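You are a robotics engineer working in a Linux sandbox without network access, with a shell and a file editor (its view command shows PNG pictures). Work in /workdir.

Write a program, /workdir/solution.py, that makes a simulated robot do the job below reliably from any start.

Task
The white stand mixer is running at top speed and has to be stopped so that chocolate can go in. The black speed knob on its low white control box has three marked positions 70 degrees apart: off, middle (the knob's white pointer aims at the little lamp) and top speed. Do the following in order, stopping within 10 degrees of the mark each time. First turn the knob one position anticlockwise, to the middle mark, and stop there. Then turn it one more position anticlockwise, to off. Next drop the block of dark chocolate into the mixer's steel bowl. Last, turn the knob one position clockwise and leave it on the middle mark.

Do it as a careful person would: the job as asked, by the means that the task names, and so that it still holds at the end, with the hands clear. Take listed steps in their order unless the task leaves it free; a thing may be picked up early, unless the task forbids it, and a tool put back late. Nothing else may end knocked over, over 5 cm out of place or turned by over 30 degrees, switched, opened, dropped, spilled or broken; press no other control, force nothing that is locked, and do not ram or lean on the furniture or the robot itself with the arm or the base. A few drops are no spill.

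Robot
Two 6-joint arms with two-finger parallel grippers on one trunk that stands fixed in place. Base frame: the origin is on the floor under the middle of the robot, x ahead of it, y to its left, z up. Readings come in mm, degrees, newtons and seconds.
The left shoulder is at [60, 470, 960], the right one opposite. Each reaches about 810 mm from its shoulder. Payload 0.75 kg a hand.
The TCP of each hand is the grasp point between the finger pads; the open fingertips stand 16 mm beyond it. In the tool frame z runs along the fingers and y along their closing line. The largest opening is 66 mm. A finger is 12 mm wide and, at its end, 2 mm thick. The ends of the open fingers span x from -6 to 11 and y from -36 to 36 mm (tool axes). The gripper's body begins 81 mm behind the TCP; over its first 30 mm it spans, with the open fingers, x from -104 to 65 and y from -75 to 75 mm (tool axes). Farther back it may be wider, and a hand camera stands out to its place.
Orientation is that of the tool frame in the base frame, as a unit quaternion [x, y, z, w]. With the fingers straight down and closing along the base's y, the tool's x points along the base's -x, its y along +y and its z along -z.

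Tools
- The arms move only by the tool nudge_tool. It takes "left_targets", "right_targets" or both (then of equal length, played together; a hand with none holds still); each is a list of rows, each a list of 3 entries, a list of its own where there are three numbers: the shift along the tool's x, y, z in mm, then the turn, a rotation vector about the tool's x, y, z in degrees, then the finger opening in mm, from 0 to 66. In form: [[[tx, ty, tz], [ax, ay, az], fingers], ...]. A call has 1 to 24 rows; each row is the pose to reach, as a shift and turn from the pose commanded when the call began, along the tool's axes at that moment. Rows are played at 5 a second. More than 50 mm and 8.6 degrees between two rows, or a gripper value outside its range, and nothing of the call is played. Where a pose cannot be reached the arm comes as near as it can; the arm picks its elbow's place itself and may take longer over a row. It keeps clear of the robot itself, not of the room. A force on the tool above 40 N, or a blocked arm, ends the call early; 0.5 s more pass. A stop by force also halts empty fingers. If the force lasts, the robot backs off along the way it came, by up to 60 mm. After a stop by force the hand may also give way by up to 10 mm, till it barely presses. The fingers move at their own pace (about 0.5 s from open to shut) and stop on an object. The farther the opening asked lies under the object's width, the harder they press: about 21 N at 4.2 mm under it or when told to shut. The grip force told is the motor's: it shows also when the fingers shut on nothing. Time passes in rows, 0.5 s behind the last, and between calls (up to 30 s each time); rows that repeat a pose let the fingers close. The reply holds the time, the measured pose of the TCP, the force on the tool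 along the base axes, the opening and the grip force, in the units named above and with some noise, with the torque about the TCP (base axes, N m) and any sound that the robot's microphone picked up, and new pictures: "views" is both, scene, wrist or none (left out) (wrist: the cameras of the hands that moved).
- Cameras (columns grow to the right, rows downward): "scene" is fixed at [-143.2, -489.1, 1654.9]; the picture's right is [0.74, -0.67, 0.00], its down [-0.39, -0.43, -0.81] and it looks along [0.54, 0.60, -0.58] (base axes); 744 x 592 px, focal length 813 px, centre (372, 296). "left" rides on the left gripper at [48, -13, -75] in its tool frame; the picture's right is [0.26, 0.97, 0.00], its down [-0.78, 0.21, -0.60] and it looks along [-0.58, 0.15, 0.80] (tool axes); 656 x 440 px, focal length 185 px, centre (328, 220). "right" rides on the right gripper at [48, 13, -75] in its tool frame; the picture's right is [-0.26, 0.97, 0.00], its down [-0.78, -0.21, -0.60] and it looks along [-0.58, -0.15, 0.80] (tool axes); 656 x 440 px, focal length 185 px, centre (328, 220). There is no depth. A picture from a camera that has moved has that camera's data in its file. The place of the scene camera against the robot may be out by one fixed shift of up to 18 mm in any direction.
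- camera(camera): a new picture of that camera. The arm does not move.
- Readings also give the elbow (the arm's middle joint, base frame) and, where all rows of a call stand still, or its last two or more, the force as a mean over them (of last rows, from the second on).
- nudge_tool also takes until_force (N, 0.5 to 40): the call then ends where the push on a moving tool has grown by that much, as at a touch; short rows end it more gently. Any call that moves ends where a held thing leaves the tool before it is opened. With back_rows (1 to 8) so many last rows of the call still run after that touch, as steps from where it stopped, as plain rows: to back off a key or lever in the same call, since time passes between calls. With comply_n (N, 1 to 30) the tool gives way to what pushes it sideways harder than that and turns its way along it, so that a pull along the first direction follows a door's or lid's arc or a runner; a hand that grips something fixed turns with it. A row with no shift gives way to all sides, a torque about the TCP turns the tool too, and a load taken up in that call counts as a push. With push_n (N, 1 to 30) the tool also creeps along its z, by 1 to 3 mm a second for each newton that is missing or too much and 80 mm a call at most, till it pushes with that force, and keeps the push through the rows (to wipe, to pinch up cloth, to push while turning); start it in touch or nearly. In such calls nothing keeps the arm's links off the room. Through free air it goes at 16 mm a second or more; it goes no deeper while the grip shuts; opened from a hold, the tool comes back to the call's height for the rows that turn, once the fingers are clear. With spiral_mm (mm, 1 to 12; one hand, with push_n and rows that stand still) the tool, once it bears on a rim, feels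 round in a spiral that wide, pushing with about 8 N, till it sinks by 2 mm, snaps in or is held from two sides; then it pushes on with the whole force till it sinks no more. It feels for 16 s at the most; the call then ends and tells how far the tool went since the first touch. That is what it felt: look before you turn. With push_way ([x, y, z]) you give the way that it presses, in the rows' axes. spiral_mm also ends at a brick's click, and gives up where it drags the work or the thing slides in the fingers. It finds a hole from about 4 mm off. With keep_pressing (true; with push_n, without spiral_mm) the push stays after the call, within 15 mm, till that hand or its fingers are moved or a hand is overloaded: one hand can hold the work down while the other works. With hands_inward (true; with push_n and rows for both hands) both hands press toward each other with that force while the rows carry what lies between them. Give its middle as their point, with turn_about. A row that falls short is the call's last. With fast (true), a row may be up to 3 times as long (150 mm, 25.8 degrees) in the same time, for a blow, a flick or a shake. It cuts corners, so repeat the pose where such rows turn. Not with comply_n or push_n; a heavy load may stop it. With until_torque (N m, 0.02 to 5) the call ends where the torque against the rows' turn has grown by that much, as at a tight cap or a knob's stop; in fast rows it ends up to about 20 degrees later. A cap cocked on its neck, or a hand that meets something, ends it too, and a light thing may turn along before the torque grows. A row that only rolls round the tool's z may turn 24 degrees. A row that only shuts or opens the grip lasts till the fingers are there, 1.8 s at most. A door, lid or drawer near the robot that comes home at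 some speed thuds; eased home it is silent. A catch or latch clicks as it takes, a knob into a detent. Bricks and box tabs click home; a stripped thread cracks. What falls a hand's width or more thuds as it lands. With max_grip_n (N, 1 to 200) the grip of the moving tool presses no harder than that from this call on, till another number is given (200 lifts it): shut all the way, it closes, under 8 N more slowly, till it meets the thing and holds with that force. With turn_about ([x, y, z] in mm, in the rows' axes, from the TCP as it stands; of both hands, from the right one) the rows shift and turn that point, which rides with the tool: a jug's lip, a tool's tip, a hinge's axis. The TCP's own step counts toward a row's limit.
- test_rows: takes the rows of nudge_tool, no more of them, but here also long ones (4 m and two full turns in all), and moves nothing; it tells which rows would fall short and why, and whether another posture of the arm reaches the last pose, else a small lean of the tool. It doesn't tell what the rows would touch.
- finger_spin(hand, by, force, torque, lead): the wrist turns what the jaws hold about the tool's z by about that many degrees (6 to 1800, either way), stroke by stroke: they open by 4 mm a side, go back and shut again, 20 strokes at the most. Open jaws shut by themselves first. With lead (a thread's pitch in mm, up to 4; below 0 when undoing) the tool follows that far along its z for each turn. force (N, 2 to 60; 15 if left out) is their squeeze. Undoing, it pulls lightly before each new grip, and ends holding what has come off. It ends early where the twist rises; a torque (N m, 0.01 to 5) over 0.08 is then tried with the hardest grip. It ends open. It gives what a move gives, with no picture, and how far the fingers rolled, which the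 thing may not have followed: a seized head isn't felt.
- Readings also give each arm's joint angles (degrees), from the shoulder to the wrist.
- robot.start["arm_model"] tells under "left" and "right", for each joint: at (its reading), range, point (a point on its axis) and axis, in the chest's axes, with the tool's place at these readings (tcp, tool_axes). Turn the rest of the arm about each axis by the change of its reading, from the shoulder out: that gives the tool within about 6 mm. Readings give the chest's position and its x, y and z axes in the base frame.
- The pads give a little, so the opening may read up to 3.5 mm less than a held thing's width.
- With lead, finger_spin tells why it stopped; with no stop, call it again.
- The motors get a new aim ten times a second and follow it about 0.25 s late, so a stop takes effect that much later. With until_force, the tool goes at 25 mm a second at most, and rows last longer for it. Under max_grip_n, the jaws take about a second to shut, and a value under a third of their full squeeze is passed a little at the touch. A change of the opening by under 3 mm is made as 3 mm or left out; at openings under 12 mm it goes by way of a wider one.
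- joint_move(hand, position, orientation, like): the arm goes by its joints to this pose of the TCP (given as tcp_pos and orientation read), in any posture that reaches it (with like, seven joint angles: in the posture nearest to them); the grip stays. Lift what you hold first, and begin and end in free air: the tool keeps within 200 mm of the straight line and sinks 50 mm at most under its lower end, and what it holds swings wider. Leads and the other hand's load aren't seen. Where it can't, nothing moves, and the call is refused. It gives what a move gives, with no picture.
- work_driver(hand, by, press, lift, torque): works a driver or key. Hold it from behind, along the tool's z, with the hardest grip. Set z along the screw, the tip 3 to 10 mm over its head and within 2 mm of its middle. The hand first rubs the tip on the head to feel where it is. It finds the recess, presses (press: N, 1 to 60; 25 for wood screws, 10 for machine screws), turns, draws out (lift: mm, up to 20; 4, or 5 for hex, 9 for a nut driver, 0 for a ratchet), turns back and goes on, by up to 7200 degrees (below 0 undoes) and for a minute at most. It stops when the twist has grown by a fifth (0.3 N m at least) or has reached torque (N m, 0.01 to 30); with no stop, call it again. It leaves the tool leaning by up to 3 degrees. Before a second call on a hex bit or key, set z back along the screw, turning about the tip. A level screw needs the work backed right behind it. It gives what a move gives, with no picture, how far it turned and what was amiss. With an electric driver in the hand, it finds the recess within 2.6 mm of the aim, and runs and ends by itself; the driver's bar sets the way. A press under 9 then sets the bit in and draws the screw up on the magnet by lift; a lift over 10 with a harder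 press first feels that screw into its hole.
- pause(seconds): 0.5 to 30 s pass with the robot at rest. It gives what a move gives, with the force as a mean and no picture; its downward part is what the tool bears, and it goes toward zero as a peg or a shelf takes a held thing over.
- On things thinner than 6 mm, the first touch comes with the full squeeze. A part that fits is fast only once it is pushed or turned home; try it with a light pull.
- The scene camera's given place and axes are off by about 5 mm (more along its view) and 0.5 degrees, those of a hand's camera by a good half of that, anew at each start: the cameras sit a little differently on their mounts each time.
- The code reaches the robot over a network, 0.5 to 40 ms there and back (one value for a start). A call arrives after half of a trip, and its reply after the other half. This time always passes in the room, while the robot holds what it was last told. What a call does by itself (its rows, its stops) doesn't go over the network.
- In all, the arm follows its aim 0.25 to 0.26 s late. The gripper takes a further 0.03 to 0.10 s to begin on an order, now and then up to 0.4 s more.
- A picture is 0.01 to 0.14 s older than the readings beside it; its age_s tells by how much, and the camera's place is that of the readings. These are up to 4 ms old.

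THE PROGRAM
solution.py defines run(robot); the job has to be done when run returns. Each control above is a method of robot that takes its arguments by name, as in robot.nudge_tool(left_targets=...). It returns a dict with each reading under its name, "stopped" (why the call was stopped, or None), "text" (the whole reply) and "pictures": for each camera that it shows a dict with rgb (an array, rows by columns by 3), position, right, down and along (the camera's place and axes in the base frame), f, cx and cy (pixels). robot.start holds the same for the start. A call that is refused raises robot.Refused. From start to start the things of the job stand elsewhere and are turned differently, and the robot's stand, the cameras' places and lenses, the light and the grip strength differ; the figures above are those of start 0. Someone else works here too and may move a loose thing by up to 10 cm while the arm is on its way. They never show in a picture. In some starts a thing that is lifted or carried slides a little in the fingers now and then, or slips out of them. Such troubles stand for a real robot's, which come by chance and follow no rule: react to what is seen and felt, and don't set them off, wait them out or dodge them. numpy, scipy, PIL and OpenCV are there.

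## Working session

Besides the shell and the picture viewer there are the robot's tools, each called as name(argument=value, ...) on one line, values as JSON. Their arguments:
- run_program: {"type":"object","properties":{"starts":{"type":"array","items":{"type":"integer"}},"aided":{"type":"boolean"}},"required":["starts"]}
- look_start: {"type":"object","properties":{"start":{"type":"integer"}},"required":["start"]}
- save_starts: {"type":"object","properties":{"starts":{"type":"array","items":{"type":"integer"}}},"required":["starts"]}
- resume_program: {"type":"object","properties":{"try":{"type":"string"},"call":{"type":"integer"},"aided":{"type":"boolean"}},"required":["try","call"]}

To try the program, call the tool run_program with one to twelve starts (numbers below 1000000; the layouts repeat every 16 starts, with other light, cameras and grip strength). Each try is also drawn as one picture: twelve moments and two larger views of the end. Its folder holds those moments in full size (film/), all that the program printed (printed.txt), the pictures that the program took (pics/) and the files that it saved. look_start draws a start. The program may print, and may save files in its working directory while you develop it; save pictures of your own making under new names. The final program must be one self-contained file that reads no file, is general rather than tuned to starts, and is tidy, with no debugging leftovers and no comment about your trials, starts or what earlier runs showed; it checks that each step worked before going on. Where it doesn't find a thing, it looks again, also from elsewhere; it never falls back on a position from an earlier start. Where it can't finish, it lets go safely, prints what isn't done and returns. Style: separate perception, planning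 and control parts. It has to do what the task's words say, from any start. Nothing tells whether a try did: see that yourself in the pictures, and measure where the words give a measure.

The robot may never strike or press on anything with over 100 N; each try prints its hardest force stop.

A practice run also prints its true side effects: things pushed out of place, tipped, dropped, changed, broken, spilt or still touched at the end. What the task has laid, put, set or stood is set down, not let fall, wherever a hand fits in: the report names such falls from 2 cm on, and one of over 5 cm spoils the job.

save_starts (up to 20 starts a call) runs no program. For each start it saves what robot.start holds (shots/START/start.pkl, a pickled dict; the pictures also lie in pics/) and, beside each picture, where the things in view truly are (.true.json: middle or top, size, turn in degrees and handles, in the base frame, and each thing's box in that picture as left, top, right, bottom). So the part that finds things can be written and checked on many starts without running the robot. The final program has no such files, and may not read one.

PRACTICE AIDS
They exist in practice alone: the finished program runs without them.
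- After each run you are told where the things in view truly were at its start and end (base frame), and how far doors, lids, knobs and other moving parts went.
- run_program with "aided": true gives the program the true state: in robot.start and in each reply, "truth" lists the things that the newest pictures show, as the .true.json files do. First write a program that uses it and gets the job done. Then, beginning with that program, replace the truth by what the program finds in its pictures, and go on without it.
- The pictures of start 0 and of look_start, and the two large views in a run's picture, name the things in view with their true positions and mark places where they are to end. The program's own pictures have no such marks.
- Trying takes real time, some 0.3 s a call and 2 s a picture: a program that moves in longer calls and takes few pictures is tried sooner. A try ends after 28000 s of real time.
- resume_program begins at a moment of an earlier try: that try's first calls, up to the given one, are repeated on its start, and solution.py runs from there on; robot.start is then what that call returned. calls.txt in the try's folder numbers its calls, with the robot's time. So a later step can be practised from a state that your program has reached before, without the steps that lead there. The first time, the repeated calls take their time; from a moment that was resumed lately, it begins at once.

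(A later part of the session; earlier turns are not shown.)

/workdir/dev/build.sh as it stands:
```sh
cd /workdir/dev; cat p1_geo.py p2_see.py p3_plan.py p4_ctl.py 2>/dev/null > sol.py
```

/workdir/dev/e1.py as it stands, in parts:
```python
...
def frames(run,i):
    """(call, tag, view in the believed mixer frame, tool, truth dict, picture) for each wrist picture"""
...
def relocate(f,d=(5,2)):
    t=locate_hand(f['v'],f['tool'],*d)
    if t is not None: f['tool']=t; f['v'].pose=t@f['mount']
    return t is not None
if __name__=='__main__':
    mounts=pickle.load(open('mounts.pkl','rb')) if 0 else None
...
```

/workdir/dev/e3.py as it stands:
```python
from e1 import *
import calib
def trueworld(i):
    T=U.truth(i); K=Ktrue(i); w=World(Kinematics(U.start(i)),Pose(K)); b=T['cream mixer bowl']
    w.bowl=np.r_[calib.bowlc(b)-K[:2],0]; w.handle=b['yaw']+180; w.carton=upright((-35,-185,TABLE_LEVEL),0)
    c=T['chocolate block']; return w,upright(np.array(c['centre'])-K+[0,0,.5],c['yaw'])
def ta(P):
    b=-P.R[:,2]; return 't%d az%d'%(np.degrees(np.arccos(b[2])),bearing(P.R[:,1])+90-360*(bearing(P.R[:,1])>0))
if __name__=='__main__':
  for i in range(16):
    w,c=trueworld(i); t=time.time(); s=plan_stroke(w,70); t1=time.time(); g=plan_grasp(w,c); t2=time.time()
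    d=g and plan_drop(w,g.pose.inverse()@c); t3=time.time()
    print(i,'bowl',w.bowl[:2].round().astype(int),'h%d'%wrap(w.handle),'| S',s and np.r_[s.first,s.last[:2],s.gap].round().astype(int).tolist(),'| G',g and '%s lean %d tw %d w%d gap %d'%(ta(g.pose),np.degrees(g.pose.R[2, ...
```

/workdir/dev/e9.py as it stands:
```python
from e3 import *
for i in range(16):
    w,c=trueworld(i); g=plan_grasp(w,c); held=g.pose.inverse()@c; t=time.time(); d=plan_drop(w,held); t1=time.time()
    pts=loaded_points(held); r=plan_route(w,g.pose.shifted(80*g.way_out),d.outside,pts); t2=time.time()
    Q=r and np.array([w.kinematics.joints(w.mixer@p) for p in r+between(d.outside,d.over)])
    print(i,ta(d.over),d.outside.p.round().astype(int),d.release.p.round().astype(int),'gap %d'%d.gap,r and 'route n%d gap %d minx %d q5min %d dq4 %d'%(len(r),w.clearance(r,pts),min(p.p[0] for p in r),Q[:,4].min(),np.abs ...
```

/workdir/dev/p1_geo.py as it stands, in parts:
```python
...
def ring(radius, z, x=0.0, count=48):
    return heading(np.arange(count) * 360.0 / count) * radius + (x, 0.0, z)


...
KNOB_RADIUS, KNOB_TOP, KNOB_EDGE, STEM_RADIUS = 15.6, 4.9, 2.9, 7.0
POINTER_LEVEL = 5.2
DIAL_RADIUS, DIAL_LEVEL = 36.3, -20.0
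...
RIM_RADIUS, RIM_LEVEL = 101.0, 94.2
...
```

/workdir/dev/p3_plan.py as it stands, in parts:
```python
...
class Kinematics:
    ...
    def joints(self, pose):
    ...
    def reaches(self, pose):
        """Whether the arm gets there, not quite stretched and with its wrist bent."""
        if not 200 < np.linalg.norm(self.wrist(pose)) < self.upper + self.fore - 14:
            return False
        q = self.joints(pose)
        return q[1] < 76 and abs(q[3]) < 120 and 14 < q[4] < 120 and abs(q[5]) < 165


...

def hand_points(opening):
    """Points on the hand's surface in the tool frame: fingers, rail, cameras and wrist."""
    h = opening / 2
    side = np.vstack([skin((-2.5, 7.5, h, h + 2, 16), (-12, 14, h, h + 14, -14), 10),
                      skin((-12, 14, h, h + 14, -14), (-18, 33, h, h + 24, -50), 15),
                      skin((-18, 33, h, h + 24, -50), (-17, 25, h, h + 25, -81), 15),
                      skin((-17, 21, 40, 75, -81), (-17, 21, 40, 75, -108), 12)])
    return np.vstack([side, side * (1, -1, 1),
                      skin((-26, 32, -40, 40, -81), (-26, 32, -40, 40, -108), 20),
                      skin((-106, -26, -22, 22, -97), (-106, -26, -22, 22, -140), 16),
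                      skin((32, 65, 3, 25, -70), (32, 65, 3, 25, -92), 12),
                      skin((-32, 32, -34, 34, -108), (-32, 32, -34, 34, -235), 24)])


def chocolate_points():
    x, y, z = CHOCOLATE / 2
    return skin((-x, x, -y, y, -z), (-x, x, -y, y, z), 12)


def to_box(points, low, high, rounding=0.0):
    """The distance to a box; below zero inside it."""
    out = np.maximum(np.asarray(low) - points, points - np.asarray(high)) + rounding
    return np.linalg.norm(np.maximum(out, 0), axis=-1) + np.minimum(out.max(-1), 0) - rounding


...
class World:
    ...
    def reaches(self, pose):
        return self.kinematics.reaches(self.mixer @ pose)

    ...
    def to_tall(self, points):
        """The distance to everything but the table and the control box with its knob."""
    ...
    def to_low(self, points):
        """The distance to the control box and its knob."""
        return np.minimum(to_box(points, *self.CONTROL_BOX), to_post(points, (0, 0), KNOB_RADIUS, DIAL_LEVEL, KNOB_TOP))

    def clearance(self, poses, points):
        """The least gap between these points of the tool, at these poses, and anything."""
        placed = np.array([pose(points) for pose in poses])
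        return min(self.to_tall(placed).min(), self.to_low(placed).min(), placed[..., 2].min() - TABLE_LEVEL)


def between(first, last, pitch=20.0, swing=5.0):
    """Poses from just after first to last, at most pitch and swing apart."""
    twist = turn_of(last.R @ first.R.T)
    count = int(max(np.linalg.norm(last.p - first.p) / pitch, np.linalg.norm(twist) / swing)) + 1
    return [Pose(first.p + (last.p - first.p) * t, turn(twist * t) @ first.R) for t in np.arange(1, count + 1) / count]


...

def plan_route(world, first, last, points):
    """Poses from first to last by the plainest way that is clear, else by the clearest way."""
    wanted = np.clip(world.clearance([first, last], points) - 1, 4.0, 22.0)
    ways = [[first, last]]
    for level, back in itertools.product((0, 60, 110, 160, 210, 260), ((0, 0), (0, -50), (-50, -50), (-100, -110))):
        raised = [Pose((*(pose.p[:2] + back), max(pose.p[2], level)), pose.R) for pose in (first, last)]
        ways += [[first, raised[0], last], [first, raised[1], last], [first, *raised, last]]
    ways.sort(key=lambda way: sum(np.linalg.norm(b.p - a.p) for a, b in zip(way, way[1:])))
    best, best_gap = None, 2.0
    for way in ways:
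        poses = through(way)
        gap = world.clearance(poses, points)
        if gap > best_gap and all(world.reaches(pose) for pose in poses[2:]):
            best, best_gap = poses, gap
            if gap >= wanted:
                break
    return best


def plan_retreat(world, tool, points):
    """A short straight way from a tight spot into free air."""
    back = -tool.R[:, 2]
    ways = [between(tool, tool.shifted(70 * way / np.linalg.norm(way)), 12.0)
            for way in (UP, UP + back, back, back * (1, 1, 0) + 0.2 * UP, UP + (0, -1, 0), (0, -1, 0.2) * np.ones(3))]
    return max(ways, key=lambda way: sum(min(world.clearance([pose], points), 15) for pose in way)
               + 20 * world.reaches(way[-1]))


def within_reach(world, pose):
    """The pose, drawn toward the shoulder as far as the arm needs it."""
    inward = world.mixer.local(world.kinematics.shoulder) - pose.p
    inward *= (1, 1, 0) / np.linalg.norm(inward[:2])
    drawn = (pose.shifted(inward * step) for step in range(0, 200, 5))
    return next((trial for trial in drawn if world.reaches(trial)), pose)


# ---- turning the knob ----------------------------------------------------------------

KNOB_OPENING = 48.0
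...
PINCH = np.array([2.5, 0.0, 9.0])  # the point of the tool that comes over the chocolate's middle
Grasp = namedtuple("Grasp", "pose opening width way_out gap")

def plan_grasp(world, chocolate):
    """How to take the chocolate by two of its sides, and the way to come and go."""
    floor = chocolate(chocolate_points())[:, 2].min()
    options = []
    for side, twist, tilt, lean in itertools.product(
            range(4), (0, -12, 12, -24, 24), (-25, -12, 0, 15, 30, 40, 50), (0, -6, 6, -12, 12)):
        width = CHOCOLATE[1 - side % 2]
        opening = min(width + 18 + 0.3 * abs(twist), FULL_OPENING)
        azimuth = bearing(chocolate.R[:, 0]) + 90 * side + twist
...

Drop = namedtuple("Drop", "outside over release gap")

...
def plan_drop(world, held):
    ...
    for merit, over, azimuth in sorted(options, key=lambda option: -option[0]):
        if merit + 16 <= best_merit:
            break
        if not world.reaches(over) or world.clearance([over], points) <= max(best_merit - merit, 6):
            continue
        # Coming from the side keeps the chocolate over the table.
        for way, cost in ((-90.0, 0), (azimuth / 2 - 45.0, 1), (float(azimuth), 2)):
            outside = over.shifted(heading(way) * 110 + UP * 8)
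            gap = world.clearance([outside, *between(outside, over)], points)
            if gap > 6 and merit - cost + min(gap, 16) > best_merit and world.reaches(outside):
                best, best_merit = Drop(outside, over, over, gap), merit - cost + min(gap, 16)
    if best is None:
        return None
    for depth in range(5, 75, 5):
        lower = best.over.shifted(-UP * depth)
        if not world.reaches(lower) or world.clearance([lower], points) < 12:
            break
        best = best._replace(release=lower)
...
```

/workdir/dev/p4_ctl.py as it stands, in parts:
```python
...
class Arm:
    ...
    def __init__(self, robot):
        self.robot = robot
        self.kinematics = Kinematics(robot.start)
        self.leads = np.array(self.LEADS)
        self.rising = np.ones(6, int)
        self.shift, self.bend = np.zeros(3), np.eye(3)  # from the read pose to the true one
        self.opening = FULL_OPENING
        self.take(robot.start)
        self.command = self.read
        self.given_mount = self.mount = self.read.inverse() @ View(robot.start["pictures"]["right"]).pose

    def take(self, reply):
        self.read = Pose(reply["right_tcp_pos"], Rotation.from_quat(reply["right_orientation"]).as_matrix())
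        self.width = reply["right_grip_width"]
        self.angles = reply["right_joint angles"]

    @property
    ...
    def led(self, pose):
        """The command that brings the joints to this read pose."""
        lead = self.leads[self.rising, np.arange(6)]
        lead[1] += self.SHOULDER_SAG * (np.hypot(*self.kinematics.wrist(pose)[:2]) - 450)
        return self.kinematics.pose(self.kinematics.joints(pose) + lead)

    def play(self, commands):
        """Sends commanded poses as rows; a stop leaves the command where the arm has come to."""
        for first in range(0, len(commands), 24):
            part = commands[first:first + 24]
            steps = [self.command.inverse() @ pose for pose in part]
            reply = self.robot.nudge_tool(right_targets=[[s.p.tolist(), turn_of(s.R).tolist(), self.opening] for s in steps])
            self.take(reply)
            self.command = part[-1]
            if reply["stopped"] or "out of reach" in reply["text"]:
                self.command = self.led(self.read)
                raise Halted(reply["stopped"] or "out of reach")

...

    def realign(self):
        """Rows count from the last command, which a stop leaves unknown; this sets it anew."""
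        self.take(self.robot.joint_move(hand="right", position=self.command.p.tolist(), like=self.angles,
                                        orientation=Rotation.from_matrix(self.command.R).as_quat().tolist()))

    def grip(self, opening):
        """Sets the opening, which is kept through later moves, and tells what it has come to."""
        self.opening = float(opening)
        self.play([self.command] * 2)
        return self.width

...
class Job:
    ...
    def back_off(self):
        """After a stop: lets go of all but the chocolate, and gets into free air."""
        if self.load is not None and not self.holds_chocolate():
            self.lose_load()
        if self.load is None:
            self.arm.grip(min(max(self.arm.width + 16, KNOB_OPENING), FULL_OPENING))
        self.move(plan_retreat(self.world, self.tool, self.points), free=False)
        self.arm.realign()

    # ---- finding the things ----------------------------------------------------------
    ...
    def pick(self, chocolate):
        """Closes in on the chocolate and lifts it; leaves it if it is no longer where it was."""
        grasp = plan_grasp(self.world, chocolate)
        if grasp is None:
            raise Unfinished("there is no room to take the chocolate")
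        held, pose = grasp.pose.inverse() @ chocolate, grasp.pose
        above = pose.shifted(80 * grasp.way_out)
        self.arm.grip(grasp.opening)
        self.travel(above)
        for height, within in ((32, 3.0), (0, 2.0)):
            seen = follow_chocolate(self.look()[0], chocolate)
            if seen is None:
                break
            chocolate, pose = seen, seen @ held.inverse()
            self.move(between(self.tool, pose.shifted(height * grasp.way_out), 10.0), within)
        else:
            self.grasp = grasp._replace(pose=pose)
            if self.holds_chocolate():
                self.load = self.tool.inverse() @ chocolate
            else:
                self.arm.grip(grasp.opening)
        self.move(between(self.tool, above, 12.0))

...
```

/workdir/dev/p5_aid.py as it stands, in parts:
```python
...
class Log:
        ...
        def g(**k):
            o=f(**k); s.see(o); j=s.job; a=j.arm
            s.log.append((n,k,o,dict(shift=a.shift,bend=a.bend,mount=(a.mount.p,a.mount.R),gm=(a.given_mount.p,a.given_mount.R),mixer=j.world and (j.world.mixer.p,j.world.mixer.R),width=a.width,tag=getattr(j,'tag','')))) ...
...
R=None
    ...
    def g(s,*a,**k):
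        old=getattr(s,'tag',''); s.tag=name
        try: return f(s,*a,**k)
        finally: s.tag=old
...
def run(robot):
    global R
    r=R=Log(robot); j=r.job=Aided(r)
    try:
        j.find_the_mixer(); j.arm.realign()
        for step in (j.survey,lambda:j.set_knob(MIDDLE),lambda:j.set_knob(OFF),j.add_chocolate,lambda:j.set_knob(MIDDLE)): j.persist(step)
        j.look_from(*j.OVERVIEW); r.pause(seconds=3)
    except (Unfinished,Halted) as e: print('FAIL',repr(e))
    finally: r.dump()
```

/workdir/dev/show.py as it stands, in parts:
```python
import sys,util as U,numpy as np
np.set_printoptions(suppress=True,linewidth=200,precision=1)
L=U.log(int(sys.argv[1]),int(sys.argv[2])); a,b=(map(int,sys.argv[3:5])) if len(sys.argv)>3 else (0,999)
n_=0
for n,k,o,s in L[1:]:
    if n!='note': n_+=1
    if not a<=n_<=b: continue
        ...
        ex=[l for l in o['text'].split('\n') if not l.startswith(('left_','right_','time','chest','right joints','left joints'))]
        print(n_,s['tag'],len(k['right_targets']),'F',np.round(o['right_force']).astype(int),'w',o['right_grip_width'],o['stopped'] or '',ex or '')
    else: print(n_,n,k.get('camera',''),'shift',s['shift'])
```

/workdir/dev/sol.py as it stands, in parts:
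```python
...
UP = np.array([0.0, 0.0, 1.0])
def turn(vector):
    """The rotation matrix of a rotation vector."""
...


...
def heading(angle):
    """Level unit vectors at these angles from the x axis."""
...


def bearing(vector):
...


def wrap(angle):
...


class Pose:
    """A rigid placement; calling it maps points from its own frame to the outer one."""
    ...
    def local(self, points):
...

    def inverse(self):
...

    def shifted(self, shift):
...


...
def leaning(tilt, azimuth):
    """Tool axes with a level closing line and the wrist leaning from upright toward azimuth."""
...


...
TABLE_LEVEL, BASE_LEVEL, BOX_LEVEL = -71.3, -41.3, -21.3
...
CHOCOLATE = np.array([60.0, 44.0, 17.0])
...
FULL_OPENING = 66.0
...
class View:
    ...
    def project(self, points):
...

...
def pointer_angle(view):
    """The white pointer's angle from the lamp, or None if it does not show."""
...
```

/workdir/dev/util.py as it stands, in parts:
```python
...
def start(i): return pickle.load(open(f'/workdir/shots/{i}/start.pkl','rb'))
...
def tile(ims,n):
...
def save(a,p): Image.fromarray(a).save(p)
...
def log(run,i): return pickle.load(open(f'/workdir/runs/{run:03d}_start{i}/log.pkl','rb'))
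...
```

View /workdir/dev/a.png

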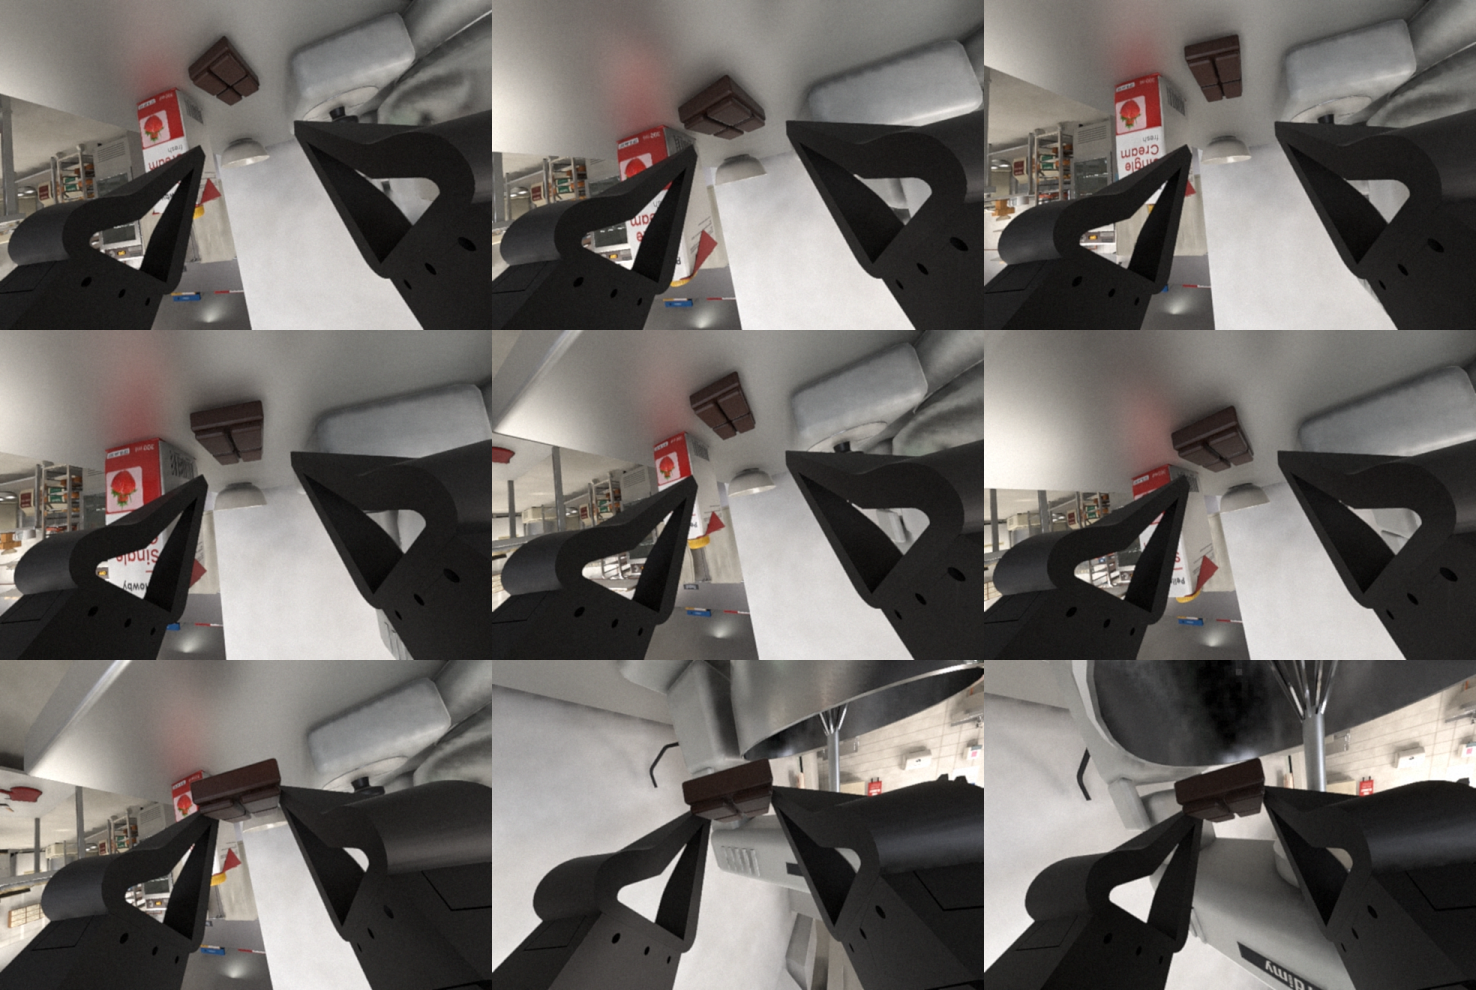

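```bash
cd /workdir/dev; python3 - <<'E'
s=open('p3_plan.py').read()
a=s.index("def plan_route"); b=s.index("def plan_retreat")
s=s[:a]+'''def swing(world, stops):
    """Poses through the stops along which each joint turns evenly, so that the wrist stays bent."""
    poses = []
    for first, last in zip(stops, stops[1:]):
        a, b = (world.kinematics.joints(world.mixer @ pose) for pose in (first, last))
        count = int(max(np.linalg.norm(last.p - first.p) / 20, np.abs(b - a).max() / 6)) + 1
        poses += [world.mixer.inverse() @ world.kinematics.pose(q) for q in np.linspace(a, b, count + 1)[1:]]
    return poses


def plan_route(world, first, last, points):
    """Poses from first to last by the plainest way that is clear, else by the clearest way."""
    wanted = np.clip(world.clearance([first, last], points) - 1, 4.0, 22.0)
    ways = [[first, last]]
    for level, back in itertools.product((0, 60, 110, 160, 210, 260), ((0, 0), (0, -50), (-50, -50), (-100, -110))):
        raised = [Pose((*(pose.p[:2] + back), max(pose.p[2], level)), pose.R) for pose in (first, last)]
        ways += [[first, raised[0], last], [first, raised[1], last], [first, *raised, last]]
    ways.sort(key=lambda way: sum(np.linalg.norm(b.p - a.p) for a, b in zip(way, way[1:])))
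    best, best_gap = None, 2.0
    for way in ways:
        if all(world.reaches(pose) for pose in way[1:-1]):
            poses = swing(world, way)
            gap = world.clearance(poses, points)
            if gap >= wanted:
                return poses
            if gap > best_gap:
                best, best_gap = poses, gap
    return best


'''+s[b:]
a=s.index("def within_reach"); b=s.index("# ---- turning the knob")
s=s[:a]+'''def within_reach(world, pose):
    """The pose, drawn toward the shoulder or set more upright as far as the arm needs it."""
    inward = world.mixer.local(world.kinematics.shoulder) - pose.p
    inward *= (1, 1, 0) / np.linalg.norm(inward[:2])
    changes = sorted(itertools.product(range(0, 200, 5), range(0, 25, 3)), key=lambda change: change[0] + 5 * change[1])
    trials = (Pose(pose.p + inward * step, pose.R @ turn((0, rise, 0))) for step, rise in changes)
    return next((trial for trial in trials if world.reaches(trial)), pose)


'''+s[b:]
a=s.index("def plan_grasp"); b=s.index("Drop = namedtuple")
s=s[:a]+'''def grasp_options(chocolate):
    """Ways to hold the chocolate, each with its cost: pose, opening and the width that is held."""
    for side, twist, tilt, lean, along in itertools.product(
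            range(4), (0, -10, 10, -20, 20), (-25, -12, 0, 12, 24, 34, 42, 50), (0, -6, 6, -12, 12), (0, 8, 15)):
        if side % 2 and (twist or lean or along):
            continue
        width = CHOCOLATE[1 - side % 2]
        axis = bearing(chocolate.R[:, 0]) + 90 * side
        axes = turn(heading(axis + twist) * lean) @ leaning(tilt, axis + twist)
        cost = (20 * (side % 2) + 0.25 * abs(twist) + 0.6 * abs(lean) + 0.15 * abs(tilt - 12) + 0.25 * along
                + 0.03 * abs(wrap(axis + twist + 135)))
        pose = Pose(chocolate.p + heading(axis) * along - axes @ PINCH, axes)
        yield cost, pose, min(width + 16 + 0.3 * abs(twist), FULL_OPENING), width


def plan_grasp(world, chocolate):
    """How to take the chocolate by two of its sides, and the way to come and go."""
    floor = chocolate(chocolate_points())[:, 2].min()
    best, best_merit = None, -np.inf
    for cost, pose, opening, width in sorted(grasp_options(chocolate), key=lambda option: option[0]):
        if 18 - cost <= best_merit:
            break
        points = hand_points(opening)
        tips = points[:, 2] > -5
        pose = pose.shifted(UP * (floor + 3 - pose(points[tips])[:, 2].min()))
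        if not world.reaches(pose) or to_box(chocolate.local(pose(points)), -CHOCOLATE / 2, CHOCOLATE / 2).min() < 2.5:
            continue
        for share in (0.5, 1.0, 0.0):
            way_out = UP * (1 - share) - pose.R[:, 2] * share
            way_out /= way_out[2]
            poses = [pose.shifted(way_out * height) for height in (0, 20, 40, 60, 80)]
            placed = np.array([step(points) for step in poses])
            gaps = np.minimum(world.to_tall(placed), world.to_low(placed))
            gap = min(gaps[:, ~tips].min(), 2 * gaps[:, tips].min(), placed[:, ~tips, 2].min() - TABLE_LEVEL + 5)
            if gap > 2 and min(gap, 18) - cost > best_merit and world.reaches(poses[-1]):
                best, best_merit = Grasp(pose, opening, width, way_out, gap), min(gap, 18) - cost
    return best


'''+s[b:]
s=s.replace('''            gap = world.clearance([outside, *between(outside, over)], points)
            if gap > 6 and merit - cost + min(gap, 16) > best_merit and world.reaches(outside):''','''            poses = [outside, *between(outside, over)]
            gap = world.clearance(poses, points)
            if gap > 6 and merit - cost + min(gap, 16) > best_merit and all(map(world.reaches, poses)):''')
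s=s.replace("def hand_points(opening):","@functools.lru_cache(maxsize=64)\ndef hand_points(opening):")
open('p3_plan.py','w').write(s)
s=open('p4_ctl.py').read()
a=s.index("    def realign"); b=s.index("    def grip(")
s=s[:a]+s[b:]
s=s.replace("self.command = self.led(self.read)\n                raise","self.command = self.read\n                raise")
s=s.replace('''        self.angles = reply["right_joint angles"]\n''','').replace("        self.arm.realign()\n","")
s=s.replace('''        for height, within in ((32, 3.0), (0, 2.0)):''','''        for height in (32, 0):''')
s=s.replace('''10.0), within)
''','''10.0), 2.5 if height else None, free=height > 0)
''')
open('p4_ctl.py','w').write(s)
s=open('p5_aid.py').read()
s=s.replace(" j.arm.realign()","")
open('p5_aid.py','w').write(s)
E
sh build.sh; python3 -c "
from e3 import *
print(ta(Pose((0,0,0),leaning(50,-100)@turn((0,10,0)))))
for i in range(16):
    w,c=trueworld(i); t=time.time(); g=plan_grasp(w,c); print(i,'%s lean %d tw %d off %d w%d gap %d'%(ta(g.pose),np.degrees(g.pose.R[2,1]),(bearing(g.pose.R[:,1])-bearing(c.R[:,1])+45)%90-45,np.linalg.norm((g.pose(PINCH)-c.p)[:2]),g.width,g.gap),'%.1f'%(time.time()-t))
"; python3 e9.py
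```

```text
t39 az-100
0 t11 az-89 lean 0 tw 0 off 0 w44 gap 17 0.1
1 t34 az-155 lean 0 tw 0 off 7 w44 gap 19 0.2
2 t11 az-84 lean 0 tw 0 off 0 w44 gap 25 0.1
3 t11 az-190 lean 0 tw 0 off 0 w44 gap 28 0.1
4 t11 az-86 lean 0 tw -20 off 0 w44 gap 9 3.2
5 t50 az-183 lean 0 tw -20 off 15 w44 gap 9 5.0
6 t11 az-63 lean 0 tw 0 off 0 w44 gap 20 0.1
7 t16 az68 lean 11 tw 20 off 0 w44 gap 24 3.4
8 t11 az-70 lean 0 tw -10 off 0 w44 gap 18 0.1
9 t11 az-174 lean 0 tw -20 off 15 w44 gap 17 1.1
10 t11 az-69 lean 0 tw 0 off 0 w44 gap 28 0.1
11 t11 az-140 lean 0 tw 0 off 0 w44 gap 28 0.1
12 t13 az-85 lean -5 tw 0 off 0 w44 gap 19 0.2
13 t16 az-238 lean 11 tw 0 off 15 w44 gap 9 8.1
14 t34 az-189 lean 0 tw 0 off 0 w44 gap 23 0.1
15 t12 az-62 lean -11 tw 0 off 0 w44 gap 17 2.0
0 t59 az-140 [-67  -2 162] [-67 108 129] gap 17 route n13 gap 30 minx -102 q5min 19 dq4 3 0.6 0.0
1 t59 az-120 [-41 -21 153] [-41  89 115] gap 18 route n17 gap 26 minx -107 q5min 21 dq4 4 0.9 0.0
2 t100 az-189 [-162  112  157] [-77 183 139] gap 19 route n34 gap 29 minx -161 q5min 66 dq4 3 1.8 0.1
3 t70 az-170 [-87  28 154] [-87 138 136] gap 16 route n11 gap 24 minx -104 q5min 51 dq4 5 0.6 0.0
4 t90 az-150 [-128   92  157] [-73 187 139] gap 15 route n32 gap 27 minx -128 q5min 38 dq4 6 1.1 0.1
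5 t70 az-120 [ 33  -8 141] [ 33 102 128] gap 15 route n35 gap 25 minx -129 q5min 23 dq4 6 0.3 0.3
6 t70 az-100 [ 58   5 154] [ 58 115 141] gap 15 route n14 gap 25 minx -128 q5min 55 dq4 4 0.7 0.1
7 t59 az-100 [-41 -21 161] [-41  89 118] gap 14 route n39 gap 22 minx -79 q5min 48 dq4 2 0.4 0.0
8 t70 az-170 [-90  48 157] [-90 158 134] gap 18 route n33 gap 23 minx -140 q5min 53 dq4 3 0.5 0.3
9 t59 az-80 [ 31 -27 147] [ 31  83 119] gap 14 route n26 gap 24 minx -103 q5min 63 dq4 3 0.6 0.3
10 t59 az-90 [  6 -27 153] [  6  83 115] gap 15 route n10 gap 22 minx -114 q5min 59 dq4 4 0.6 0.0
11 t80 az-109 [ 51  30 153] [ 51 140 145] gap 6 route n26 gap 32 minx -139 q5min 25 dq4 7 1.8 0.1
12 t100 az-90 [ 21 -24 158] [ 21  86 140] gap 12 route n21 gap 25 minx -111 q5min 67 dq4 5 3.2 0.2
13 t70 az-120 [ 47  -9 147] [ 47 101 124] gap 17 route n41 gap 14 minx -108 q5min 19 dq4 5 0.6 0.7
14 t90 az-160 [-161  166  151] [-58 204 143] gap 11 route n16 gap 35 minx -160 q5min 48 dq4 3 1.8 0.0
15 t50 az-100 [-27 -29 161] [-27  81 108] gap 16 route n13 gap 24 minx -114 q5min 53 dq4 5 0.6 0.1
```

```bash
cd /workdir/dev; sh build.sh; cat sol.py p5_aid.py > ../solution.py; python3 -c "import ast;ast.parse(open('../solution.py').read());print('ok')"; grep -c "realign" ../solution.py; grep -n "def swing\|def grasp_options\|def plan_retreat" sol.py; python3 -c "
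import util as U
print(U.start(0)['arm_model']['right']['range'])"
```

```text
ok
0
558:def swing(world, stops):
588:def plan_retreat(world, tool, points):
672:def grasp_options(chocolate):
[[-175.0, 175.0], [-104.0, 70.0], [0.0, 0.0], [2.0, 178.0], [-175.0, 175.0], [-105.0, 126.0], [-175.0, 175.0]]
```

run_program(starts=[1,2,4,7,13,15], aided=true)

```text
start 1: the program ran to its end; ended at 147 s after 100 calls; force stops 1, the hardest at 40 N; side effects: none; picture: runs/008_start1/film.png
truly, at the start (base frame, mm): cream mixer speed dial middle [470.0, -125.0, 928.0], turned to 140.0 degrees (shut 0.0, open 140.0); chocolate block middle [394.0, -206.0, 868.0], turned 25.0 degrees; cream mixer bowl middle [466.0, 36.0, 958.0], turned -111.0 degrees; lid middle [435.0, -310.0, 991.0], turned -90.0 degrees; single cream carton middle [435.0, -310.0, 926.0], turned -90.0 degrees; cream mixer head middle [551.0, 30.0, 1169.0], turned to -0.0 degrees (shut 0.0, open 58.0); cream mixer whisk middle [465.0, 30.0, 962.0], turned to 10314.2 degrees (shut 0.0, open 360.0)
truly, at the end (base frame, mm): cream mixer speed dial middle [470.0, -125.0, 928.0], turned to 75.3 degrees (shut 0.0, open 140.0); cream mixer bowl middle [466.0, 35.0, 958.0], turned -111.0 degrees; lid middle [435.0, -310.0, 991.0], turned -90.0 degrees; single cream carton middle [435.0, -310.0, 926.0], turned -90.0 degrees; cream mixer head middle [551.0, 30.0, 1169.0], turned to -0.0 degrees (shut 0.0, open 58.0); cream mixer whisk middle [465.0, 30.0, 962.0], turned to 88382.0 degrees (shut 0.0, open 360.0); cream dish middle [675.0, -290.0, 891.0], turned -90.0 degrees
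truly, parts that move: cream mixer speed dial turns from 0 (shut) to 140 (open) degrees: 140 at the start, 3.4 to 140 on the way, 75.3 at the end; cream mixer head turns from 0 (shut) to 58 (open) degrees: -0 at the start, -0 to -0 on the way, -0 at the end; cream mixer whisk turns from 0 (shut) to 360 (open) degrees: 10314.2 at the start, 10314.2 to 88382 on the way, 88382 at the end
-69.3/-70.0 2.0/0.2 2.4/0.2 70.3/66.6 64.8/66.6 HALT 26.8/25.1 -2.1/-5.3

start 2: the program ran to its end; ended at 149 s after 92 calls; force stops 0; side effects: none; picture: runs/008_start2/film.png
truly, at the start (base frame, mm): cream mixer speed dial middle [470.0, -125.0, 928.0], turned to 140.0 degrees (shut 0.0, open 140.0); chocolate block middle [358.0, -197.0, 868.0], turned -84.0 degrees; cream mixer bowl middle [482.0, 27.0, 958.0], turned 130.0 degrees; single cream carton middle [435.0, -310.0, 926.0], turned -90.0 degrees
truly, at the end (base frame, mm): cream mixer speed dial middle [470.0, -125.0, 928.0], turned to 71.7 degrees (shut 0.0, open 140.0); cream mixer bowl middle [481.0, 27.0, 958.0], turned 130.0 degrees; single cream carton middle [435.0, -310.0, 926.0], turned -90.0 degrees; cream mixer head middle [551.0, 30.0, 1169.0], turned to -0.0 degrees (shut 0.0, open 58.0); cream mixer whisk middle [465.0, 30.0, 962.0], turned to 79189.6 degrees (shut 0.0, open 360.0); cream dish middle [675.0, -290.0, 891.0], turned -90.0 degrees
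truly, parts that move: cream mixer speed dial turns from 0 (shut) to 140 (open) degrees: 140 at the start, 1.4 to 140 on the way, 71.7 at the end; cream mixer head turns from 0 (shut) to 58 (open) degrees: -0 at the start, -0 to -0 on the way, -0 at the end; cream mixer whisk turns from 0 (shut) to 360 (open) degrees: 20559.3 at the start, 20559.3 to 79189.6 on the way, 79189.6 at the end
-66.8/-70.0 1.9/-1.3 2.1/-1.3 71.2/68.6 68.7/68.6 0.5/-1.7

start 4: the program ran to its end; ended at 150 s after 92 calls; force stops 0; side effects: none; picture: runs/008_start4/film.png
truly, at the start (base frame, mm): cream mixer speed dial middle [520.0, -25.0, 928.0], turned to 140.0 degrees (shut 0.0, open 140.0); chocolate block middle [445.0, -95.0, 868.0], turned -66.0 degrees; cream mixer bowl middle [532.0, 137.0, 958.0], turned 122.0 degrees; lid middle [485.0, -210.0, 991.0], turned -90.0 degrees; single cream carton middle [485.0, -210.0, 926.0], turned -90.0 degrees; cream mixer whisk middle [515.0, 130.0, 962.0], turned to 9889.7 degrees (shut 0.0, open 360.0)
truly, at the end (base frame, mm): cream mixer speed dial middle [520.0, -25.0, 928.0], turned to 71.2 degrees (shut 0.0, open 140.0); chocolate block middle [477.0, 175.0, 924.0], turned -17.0 degrees; cream mixer bowl middle [532.0, 137.0, 958.0], turned 122.0 degrees; lid middle [485.0, -210.0, 991.0], turned -90.0 degrees; single cream carton middle [485.0, -210.0, 926.0], turned -90.0 degrees; cream mixer head middle [601.0, 130.0, 1169.0], turned to -0.0 degrees (shut 0.0, open 58.0); cream mixer whisk middle [515.0, 130.0, 962.0], turned to 82579.5 degrees (shut 0.0, open 360.0); cream dish middle [725.0, -190.0, 891.0], turned -90.0 degrees
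truly, parts that move: cream mixer speed dial turns from 0 (shut) to 140 (open) degrees: 140 at the start, 5 to 140 on the way, 71.2 at the end; cream mixer whisk turns from 0 (shut) to 360 (open) degrees: 9889.7 at the start, 9889.7 to 82579.5 on the way, 82579.5 at the end; cream mixer head turns from 0 (shut) to 58 (open) degrees: -0 at the start, -0 to -0 on the way, -0 at the end
-64.3/-70.0 2.7/-4.0 2.7/-4.0 66.4/65.0 64.9/65.0 1.3/-1.2

start 7: the program ran to its end; ended at 165 s after 105 calls; force stops 0; side effects: none; picture: runs/008_start7/film.png
truly, at the start (base frame, mm): cream mixer speed dial middle [520.0, -25.0, 928.0], turned to 140.0 degrees (shut 0.0, open 140.0); chocolate block middle [455.0, -129.0, 868.0], turned -132.0 degrees; cream mixer bowl middle [498.0, 141.0, 958.0], turned -63.0 degrees; lid middle [485.0, -210.0, 991.0], turned -90.0 degrees; single cream carton middle [485.0, -210.0, 926.0], turned -90.0 degrees; cream mixer whisk middle [515.0, 130.0, 962.0], turned to 9889.7 degrees (shut 0.0, open 360.0)
truly, at the end (base frame, mm): cream mixer speed dial middle [520.0, -25.0, 928.0], turned to 75.2 degrees (shut 0.0, open 140.0); cream mixer bowl middle [497.0, 141.0, 958.0], turned -63.0 degrees; lid middle [485.0, -210.0, 991.0], turned -90.0 degrees; single cream carton middle [485.0, -210.0, 926.0], turned -90.0 degrees; cream mixer head middle [601.0, 130.0, 1169.0], turned to -0.0 degrees (shut 0.0, open 58.0); cream mixer whisk middle [515.0, 130.0, 962.0], turned to 83704.7 degrees (shut 0.0, open 360.0); cream dish middle [725.0, -190.0, 891.0], turned -90.0 degrees
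truly, parts that move: cream mixer speed dial turns from 0 (shut) to 140 (open) degrees: 140 at the start, 3.6 to 140 on the way, 75.2 at the end; cream mixer whisk turns from 0 (shut) to 360 (open) degrees: 9889.7 at the start, 9889.7 to 83704.7 on the way, 83704.7 at the end; cream mixer head turns from 0 (shut) to 58 (open) degrees: -0 at the start, -0 to -0 on the way, -0 at the end
-68.2/-70.0 3.3/-1.3 2.6/-1.3 69.2/66.4 moved [-33.  41.   0.] 64.6/66.4 -2.6/-5.2

start 13: the program ran to its end; ended at 148 s after 87 calls; force stops 0; side effects: none; picture: runs/008_start13/film.png
truly, at the start (base frame, mm): cream mixer speed dial middle [470.0, -75.0, 928.0], turned to 140.0 degrees (shut 0.0, open 140.0); chocolate block middle [385.0, -91.0, 868.0], turned -58.0 degrees; cream mixer bowl middle [472.0, 65.0, 958.0], turned 32.0 degrees; lid middle [435.0, -260.0, 991.0], turned -90.0 degrees; single cream carton middle [435.0, -260.0, 926.0], turned -90.0 degrees; cream mixer head middle [551.0, 80.0, 1169.0], turned to -0.0 degrees (shut 0.0, open 58.0); cream mixer whisk middle [465.0, 80.0, 962.0], turned to 10328.4 degrees (shut 0.0, open 360.0)
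truly, at the end (base frame, mm): cream mixer speed dial middle [470.0, -75.0, 928.0], turned to 76.7 degrees (shut 0.0, open 140.0); chocolate block middle [497.0, 106.0, 902.0], turned 157.0 degrees; cream mixer bowl middle [472.0, 65.0, 958.0], turned 32.0 degrees; single cream carton middle [435.0, -260.0, 926.0], turned -90.0 degrees; cream mixer head middle [551.0, 80.0, 1169.0], turned to -0.0 degrees (shut 0.0, open 58.0); cream mixer whisk middle [465.0, 80.0, 962.0], turned to 77275.8 degrees (shut 0.0, open 360.0); cream dish middle [675.0, -240.0, 891.0], turned -90.0 degrees
truly, parts that move: cream mixer speed dial turns from 0 (shut) to 140 (open) degrees: 140 at the start, -0 to 140 on the way, 76.7 at the end; cream mixer head turns from 0 (shut) to 58 (open) degrees: -0 at the start, -0 to -0 on the way, -0 at the end; cream mixer whisk turns from 0 (shut) to 360 (open) degrees: 10328.4 at the start, 10328.4 to 77275.8 on the way, 77275.8 at the end
-66.5/-70.0 4.5/0.5 3.7/0.5 72.1/70.0 70.3/70.0 -4.5/-6.7

start 15: the program ran to its end; ended at 153 s after 97 calls; force stops 0; side effects: none; picture: runs/008_start15/film.png
truly, at the start (base frame, mm): cream mixer speed dial middle [470.0, -75.0, 928.0], turned to 140.0 degrees (shut 0.0, open 140.0); chocolate block middle [366.0, -96.0, 868.0], turned -62.0 degrees; cream mixer bowl middle [449.0, 71.0, 958.0], turned -47.0 degrees; lid middle [435.0, -260.0, 991.0], turned -90.0 degrees; single cream carton middle [435.0, -260.0, 926.0], turned -90.0 degrees; cream mixer head middle [551.0, 80.0, 1169.0], turned to -0.0 degrees (shut 0.0, open 58.0); cream mixer whisk middle [465.0, 80.0, 962.0], turned to 10328.4 degrees (shut 0.0, open 360.0)
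truly, at the end (base frame, mm): cream mixer speed dial middle [470.0, -75.0, 928.0], turned to 72.0 degrees (shut 0.0, open 140.0); chocolate block middle [436.0, 43.0, 902.0], turned -135.0 degrees; cream mixer bowl middle [449.0, 71.0, 958.0], turned -46.0 degrees; cream mixer head middle [551.0, 80.0, 1169.0], turned to -0.0 degrees (shut 0.0, open 58.0); cream mixer whisk middle [465.0, 80.0, 962.0], turned to 91238.1 degrees (shut 0.0, open 360.0); cream dish middle [675.0, -240.0, 891.0], turned -90.0 degrees
truly, parts that move: cream mixer speed dial turns from 0 (shut) to 140 (open) degrees: 140 at the start, 5.9 to 140 on the way, 72 at the end; cream mixer head turns from 0 (shut) to 58 (open) degrees: -0 at the start, -0 to -0 on the way, -0 at the end; cream mixer whisk turns from 0 (shut) to 360 (open) degrees: 10328.4 at the start, 10328.4 to 91238.1 on the way, 91238.1 at the end
-65.8/-70.0 1.1/-3.5 0.2/-3.5 35.6/30.5 67.2/64.1 64.2/64.1 2.1/-2.0
```

```bash
cd /workdir/dev; sed -i "s/ex=\[l for l in o\['text'\].split('\\\\n') if not l.startswith((/ex=[l[:60] for l in o['text'].split('\\\\n') if not l.startswith(('stop',/; s/o\['stopped'\] or ''/(o['stopped'] or '')[:90]/" show.py; python3 show.py 8 1 70 100 | cut -c1-200; python3 - <<'E'
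import util as U,numpy as np
for run,ids in((7,(14,11,5,8)),(8,(1,2,4,7,13,15))):
  for i in ids:
    L=U.log(run,i); out=[]
    for a,(n,k,o,s) in enumerate(L):
        if n=='nudge_tool' and s['tag']=='make_stroke' and k['right_targets'][0][2]==0: out.append(int(np.linalg.norm(o['right_force'])))
    print(i,out)
E
```

```text
70 scan_table 12 F [-13  -9 -11] w 66.0  
     {'err': [1.4, -0.5, 1.7], 'rot': [0.1, -0.7, -0.1], 'free': True}
71 camera right shift [-15.   11.6   5. ]
72 read_pointer 8 F [0 1 6] w 66.0  
     {'err': [-0.3, 0.2, 0.1], 'rot': [-0.2, 0.4, 0.1], 'free': True}
73 camera right shift [-9.5  8.3  4.5]
74 make_stroke 2 F [2 2 6] w 48.0  
75 make_stroke 12 F [-19  -8  -5] w 48.0  
     {'err': [-0.5, -0.1, 5.6], 'rot': [0.0, -0.7, 0.3], 'free': True}
76 camera right shift [-12.9   9.1   1.3]
77 make_stroke 5 F [5 3 6] w 48.0  
     {'err': [0.9, 2.8, -0.1], 'rot': [-0.0, -0.2, 0.0], 'within': 4.0, 'free': True}
78 camera right shift [-12.1   7.9  -3.8]
79 make_stroke 6 F [2 2 5] w 48.0  
     {'err': [0.3, -0.6, 0.6], 'rot': [-0.1, -0.2, -0.2], 'within': 1.8, 'free': True}
80 make_stroke 2 F [8 3 6] w 30.5  
81 make_stroke 21 F [-10   1  -5] w 30.0 stopped in row 15 (right hand): the force on the tool passed its limit at 40 N (the readin 
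82 back_off 2 F [-9 -4 -2] w 48.0  
83 back_off 7 F [ 0  0 -9] w 48.0  
     {'err': [-1.4, -0.8, -2.1], 'rot': [-0.1, 0.2, 0.5], 'free': False}
84 read_pointer 9 F [ 1  0 -9] w 48.0  
     {'err': [-1.9, -2.5, -2.7], 'rot': [0.1, 0.4, 0.8], 'free': True}
85 camera right shift [-13.    9.9  -4.9]
86 make_stroke 2 F [ 2  0 -8] w 48.0  
87 make_stroke 8 F [-20  -9  -6] w 48.0  
     {'err': [-0.6, -0.3, 4.1], 'rot': [-0.2, -0.7, 0.5], 'free': True}
88 camera right shift [-12.3  11.6   0.5]
89 make_stroke 5 F [5 1 6] w 48.0  
     {'err': [-2.7, -0.8, -2.0], 'rot': [-0.3, 0.0, 0.0], 'within': 4.0, 'free': True}
90 camera right shift [-12.9   9.   -2.8]
91 make_stroke 6 F [3 1 6] w 48.0  
     {'err': [0.9, 0.5, -0.2], 'rot': [-0.0, 0.2, 0.1], 'within': 1.8, 'free': True}
92 make_stroke 2 F [-10  -4   2] w 31.5  
93 make_stroke 10 F [25 13 -3] w 31.5  
     {'err': [2.5, -1.4, -4.0], 'rot': [0.5, 0.7, -1.4], 'free': False}
94 make_stroke 2 F [14 10 -4] w 48.5  
95 make_stroke 8 F [  2   1 -10] w 48.5  
     {'err': [-0.2, 0.8, -2.0], 'rot': [0.1, 0.3, 0.0], 'free': True}
96 read_pointer 3 F [  0   0 -10] w 48.5  
     {'err': [0.2, -1.0, 1.1], 'rot': [0.2, -0.4, 0.0], 'free': True}
97 camera right shift [-12.9   9.9  -2.9]
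98  8 F [ 2  3 -7] w 48.5  
     {'err': [2.7, -1.9, 0.0], 'rot': [0.2, 0.2, 0.2], 'free': True}
99 camera right shift [-12.3  11.5   0.7]
100 pause  shift [-11.1   9.6   1.5]
14 [8, 28, 23, 24]
11 [6, 27, 12, 25, 12, 18]
5 [6, 30, 4, 30, 4, 19]
8 [9, 14, 5, 19, 11, 23, 8, 20, 14, 22, 13, 12, 5, 23]
1 [10, 29, 13, 31, 10, 11, 10, 28]
2 [10, 16, 8, 15, 8, 22]
4 [7, 37, 24, 28, 3, 11]
7 [6, 17, 7, 14, 21, 22]
13 [11, 19, 6, 20, 5, 18]
15 [7, 30, 7, 22, 7, 20, 8, 28]
```

```bash
cd /workdir/dev; cat >> e1.py <<'E'
DATA=[(7,i) for i in (14,11,5,8)]+[(8,i) for i in (1,2,4,7,13,15)]
E
python3 - <<'E'
s=open('/workdir/dev/e1.py').read()
l="DATA=[(7,i) for i in (14,11,5,8)]+[(8,i) for i in (1,2,4,7,13,15)]\n"
s=s.replace(l,'').replace("if __name__",l+"if __name__")
open('/workdir/dev/e1.py','w').write(s)
E
cat > e11.py <<'E'
from e1 import *
import sol
rows=[]
for run,i in DATA:
    for f in frames(run,i):
        if f['tag'] in('read_pointer',) and relocate(f,(3,1)):
            t=70-f['T']['cream mixer speed dial']['now']; r=[]
            for lv in (5.2,5.6,6.0,6.4):
                sol.POINTER_LEVEL=lv; r.append(pointer_angle(f['v'])-t)
            rows.append((i,t,bearing(-f['v'].pose.p),*r))
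R=np.array(rows); print(len(R),R[:,3:].mean(0).round(2),R[:,3:].std(0).round(2),np.abs(R[:,3:]).max(0))
for t in(-70,0,70):
    m=abs(R[:,1]-t)<12; print(t,R[m,3:].mean(0),R[m,3:].std(0))
for i in np.unique(R[:,0]): print(int(i),R[R[:,0]==i,5])
E
python3 e11.py
```

```text
64 [ 2.9  1.6  0.3 -1. ] [1.9 1.3 1.  1.3] [6.7 4.7 2.7 4.3]
-70 [ 3.4  1.8  0.2 -1.4] [1.4 1.4 1.4 1.3]
0 [ 3.8  2.   0.2 -1.6] [1.3 1.1 1.1 1.3]
70 [1.2 0.8 0.5 0.1] [1.7 1.2 0.8 0.7]
1 [-2.4 -1.9 -1.   0.6 -1.  -0.5 -0.4]
2 [-0.1 -1.3 -0.3  0.8  0.7  0.4]
4 [2.5 1.9 2.7 0.2 0.  1. ]
5 [ 1.6  1.   1.2  1.3 -0.1  1.4]
7 [-1.3 -0.2  0.3  1.3 -1.4  1. ]
8 [-0.6 -0.2 -0.5  0.5  0.3  1.3  0.8 -0.8 -0.2  0.2]
11 [ 0.9  0.7  0.8  0.7 -0.5  1.9]
13 [ 0.3 -0.2 -0.4  0.6  1.2  0.2]
14 [-0.1 -2.1 -0.8  1.4]
15 [ 1.2  0.7 -0.   1.1  0.6  0.4  0.7]
```

```bash
cd /workdir/dev; sed -i 's/POINTER_LEVEL = 5.2/POINTER_LEVEL = 6.1/' p1_geo.py; sh build.sh; cat > e12.py <<'E'
from e3 import *
ims=[]
for run,i in DATA:
    F=[f for f in frames(run,i) if f['tag']=='find_the_bowl']; ok=[relocate(f) for f in F]; print(i,ok)
    w,c=trueworld(i)
    for f in F[:2]:
        v=f['v']; im=f['pic']['rgb'].copy()
        for u in v.project(w.bowl+ring(RIM_RADIUS,RIM_LEVEL,count=16)): cv2.circle(im,tuple(u.round().astype(int)),1,(255,0,0),-1)
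        ims.append(im[:220,170:500])
U.save(U.tile(ims,4),'a.png')
E
python3 e12.py
```

```text
14 [True, True, True, True]
11 [True, True, True, True, True, True]
5 [True, True, True, True, True, True, True, True, True, True]
8 [True, True, True, True, True, True]
1 [True, True, True, True, True, True]
2 [True, True, True, True, True, True]
4 [True, True, True, True, True, True]
7 [True, True, True, True, True, True, True, True]
13 [True, True, True, True, True, True]
15 [True, True, True, True, True, True]
```

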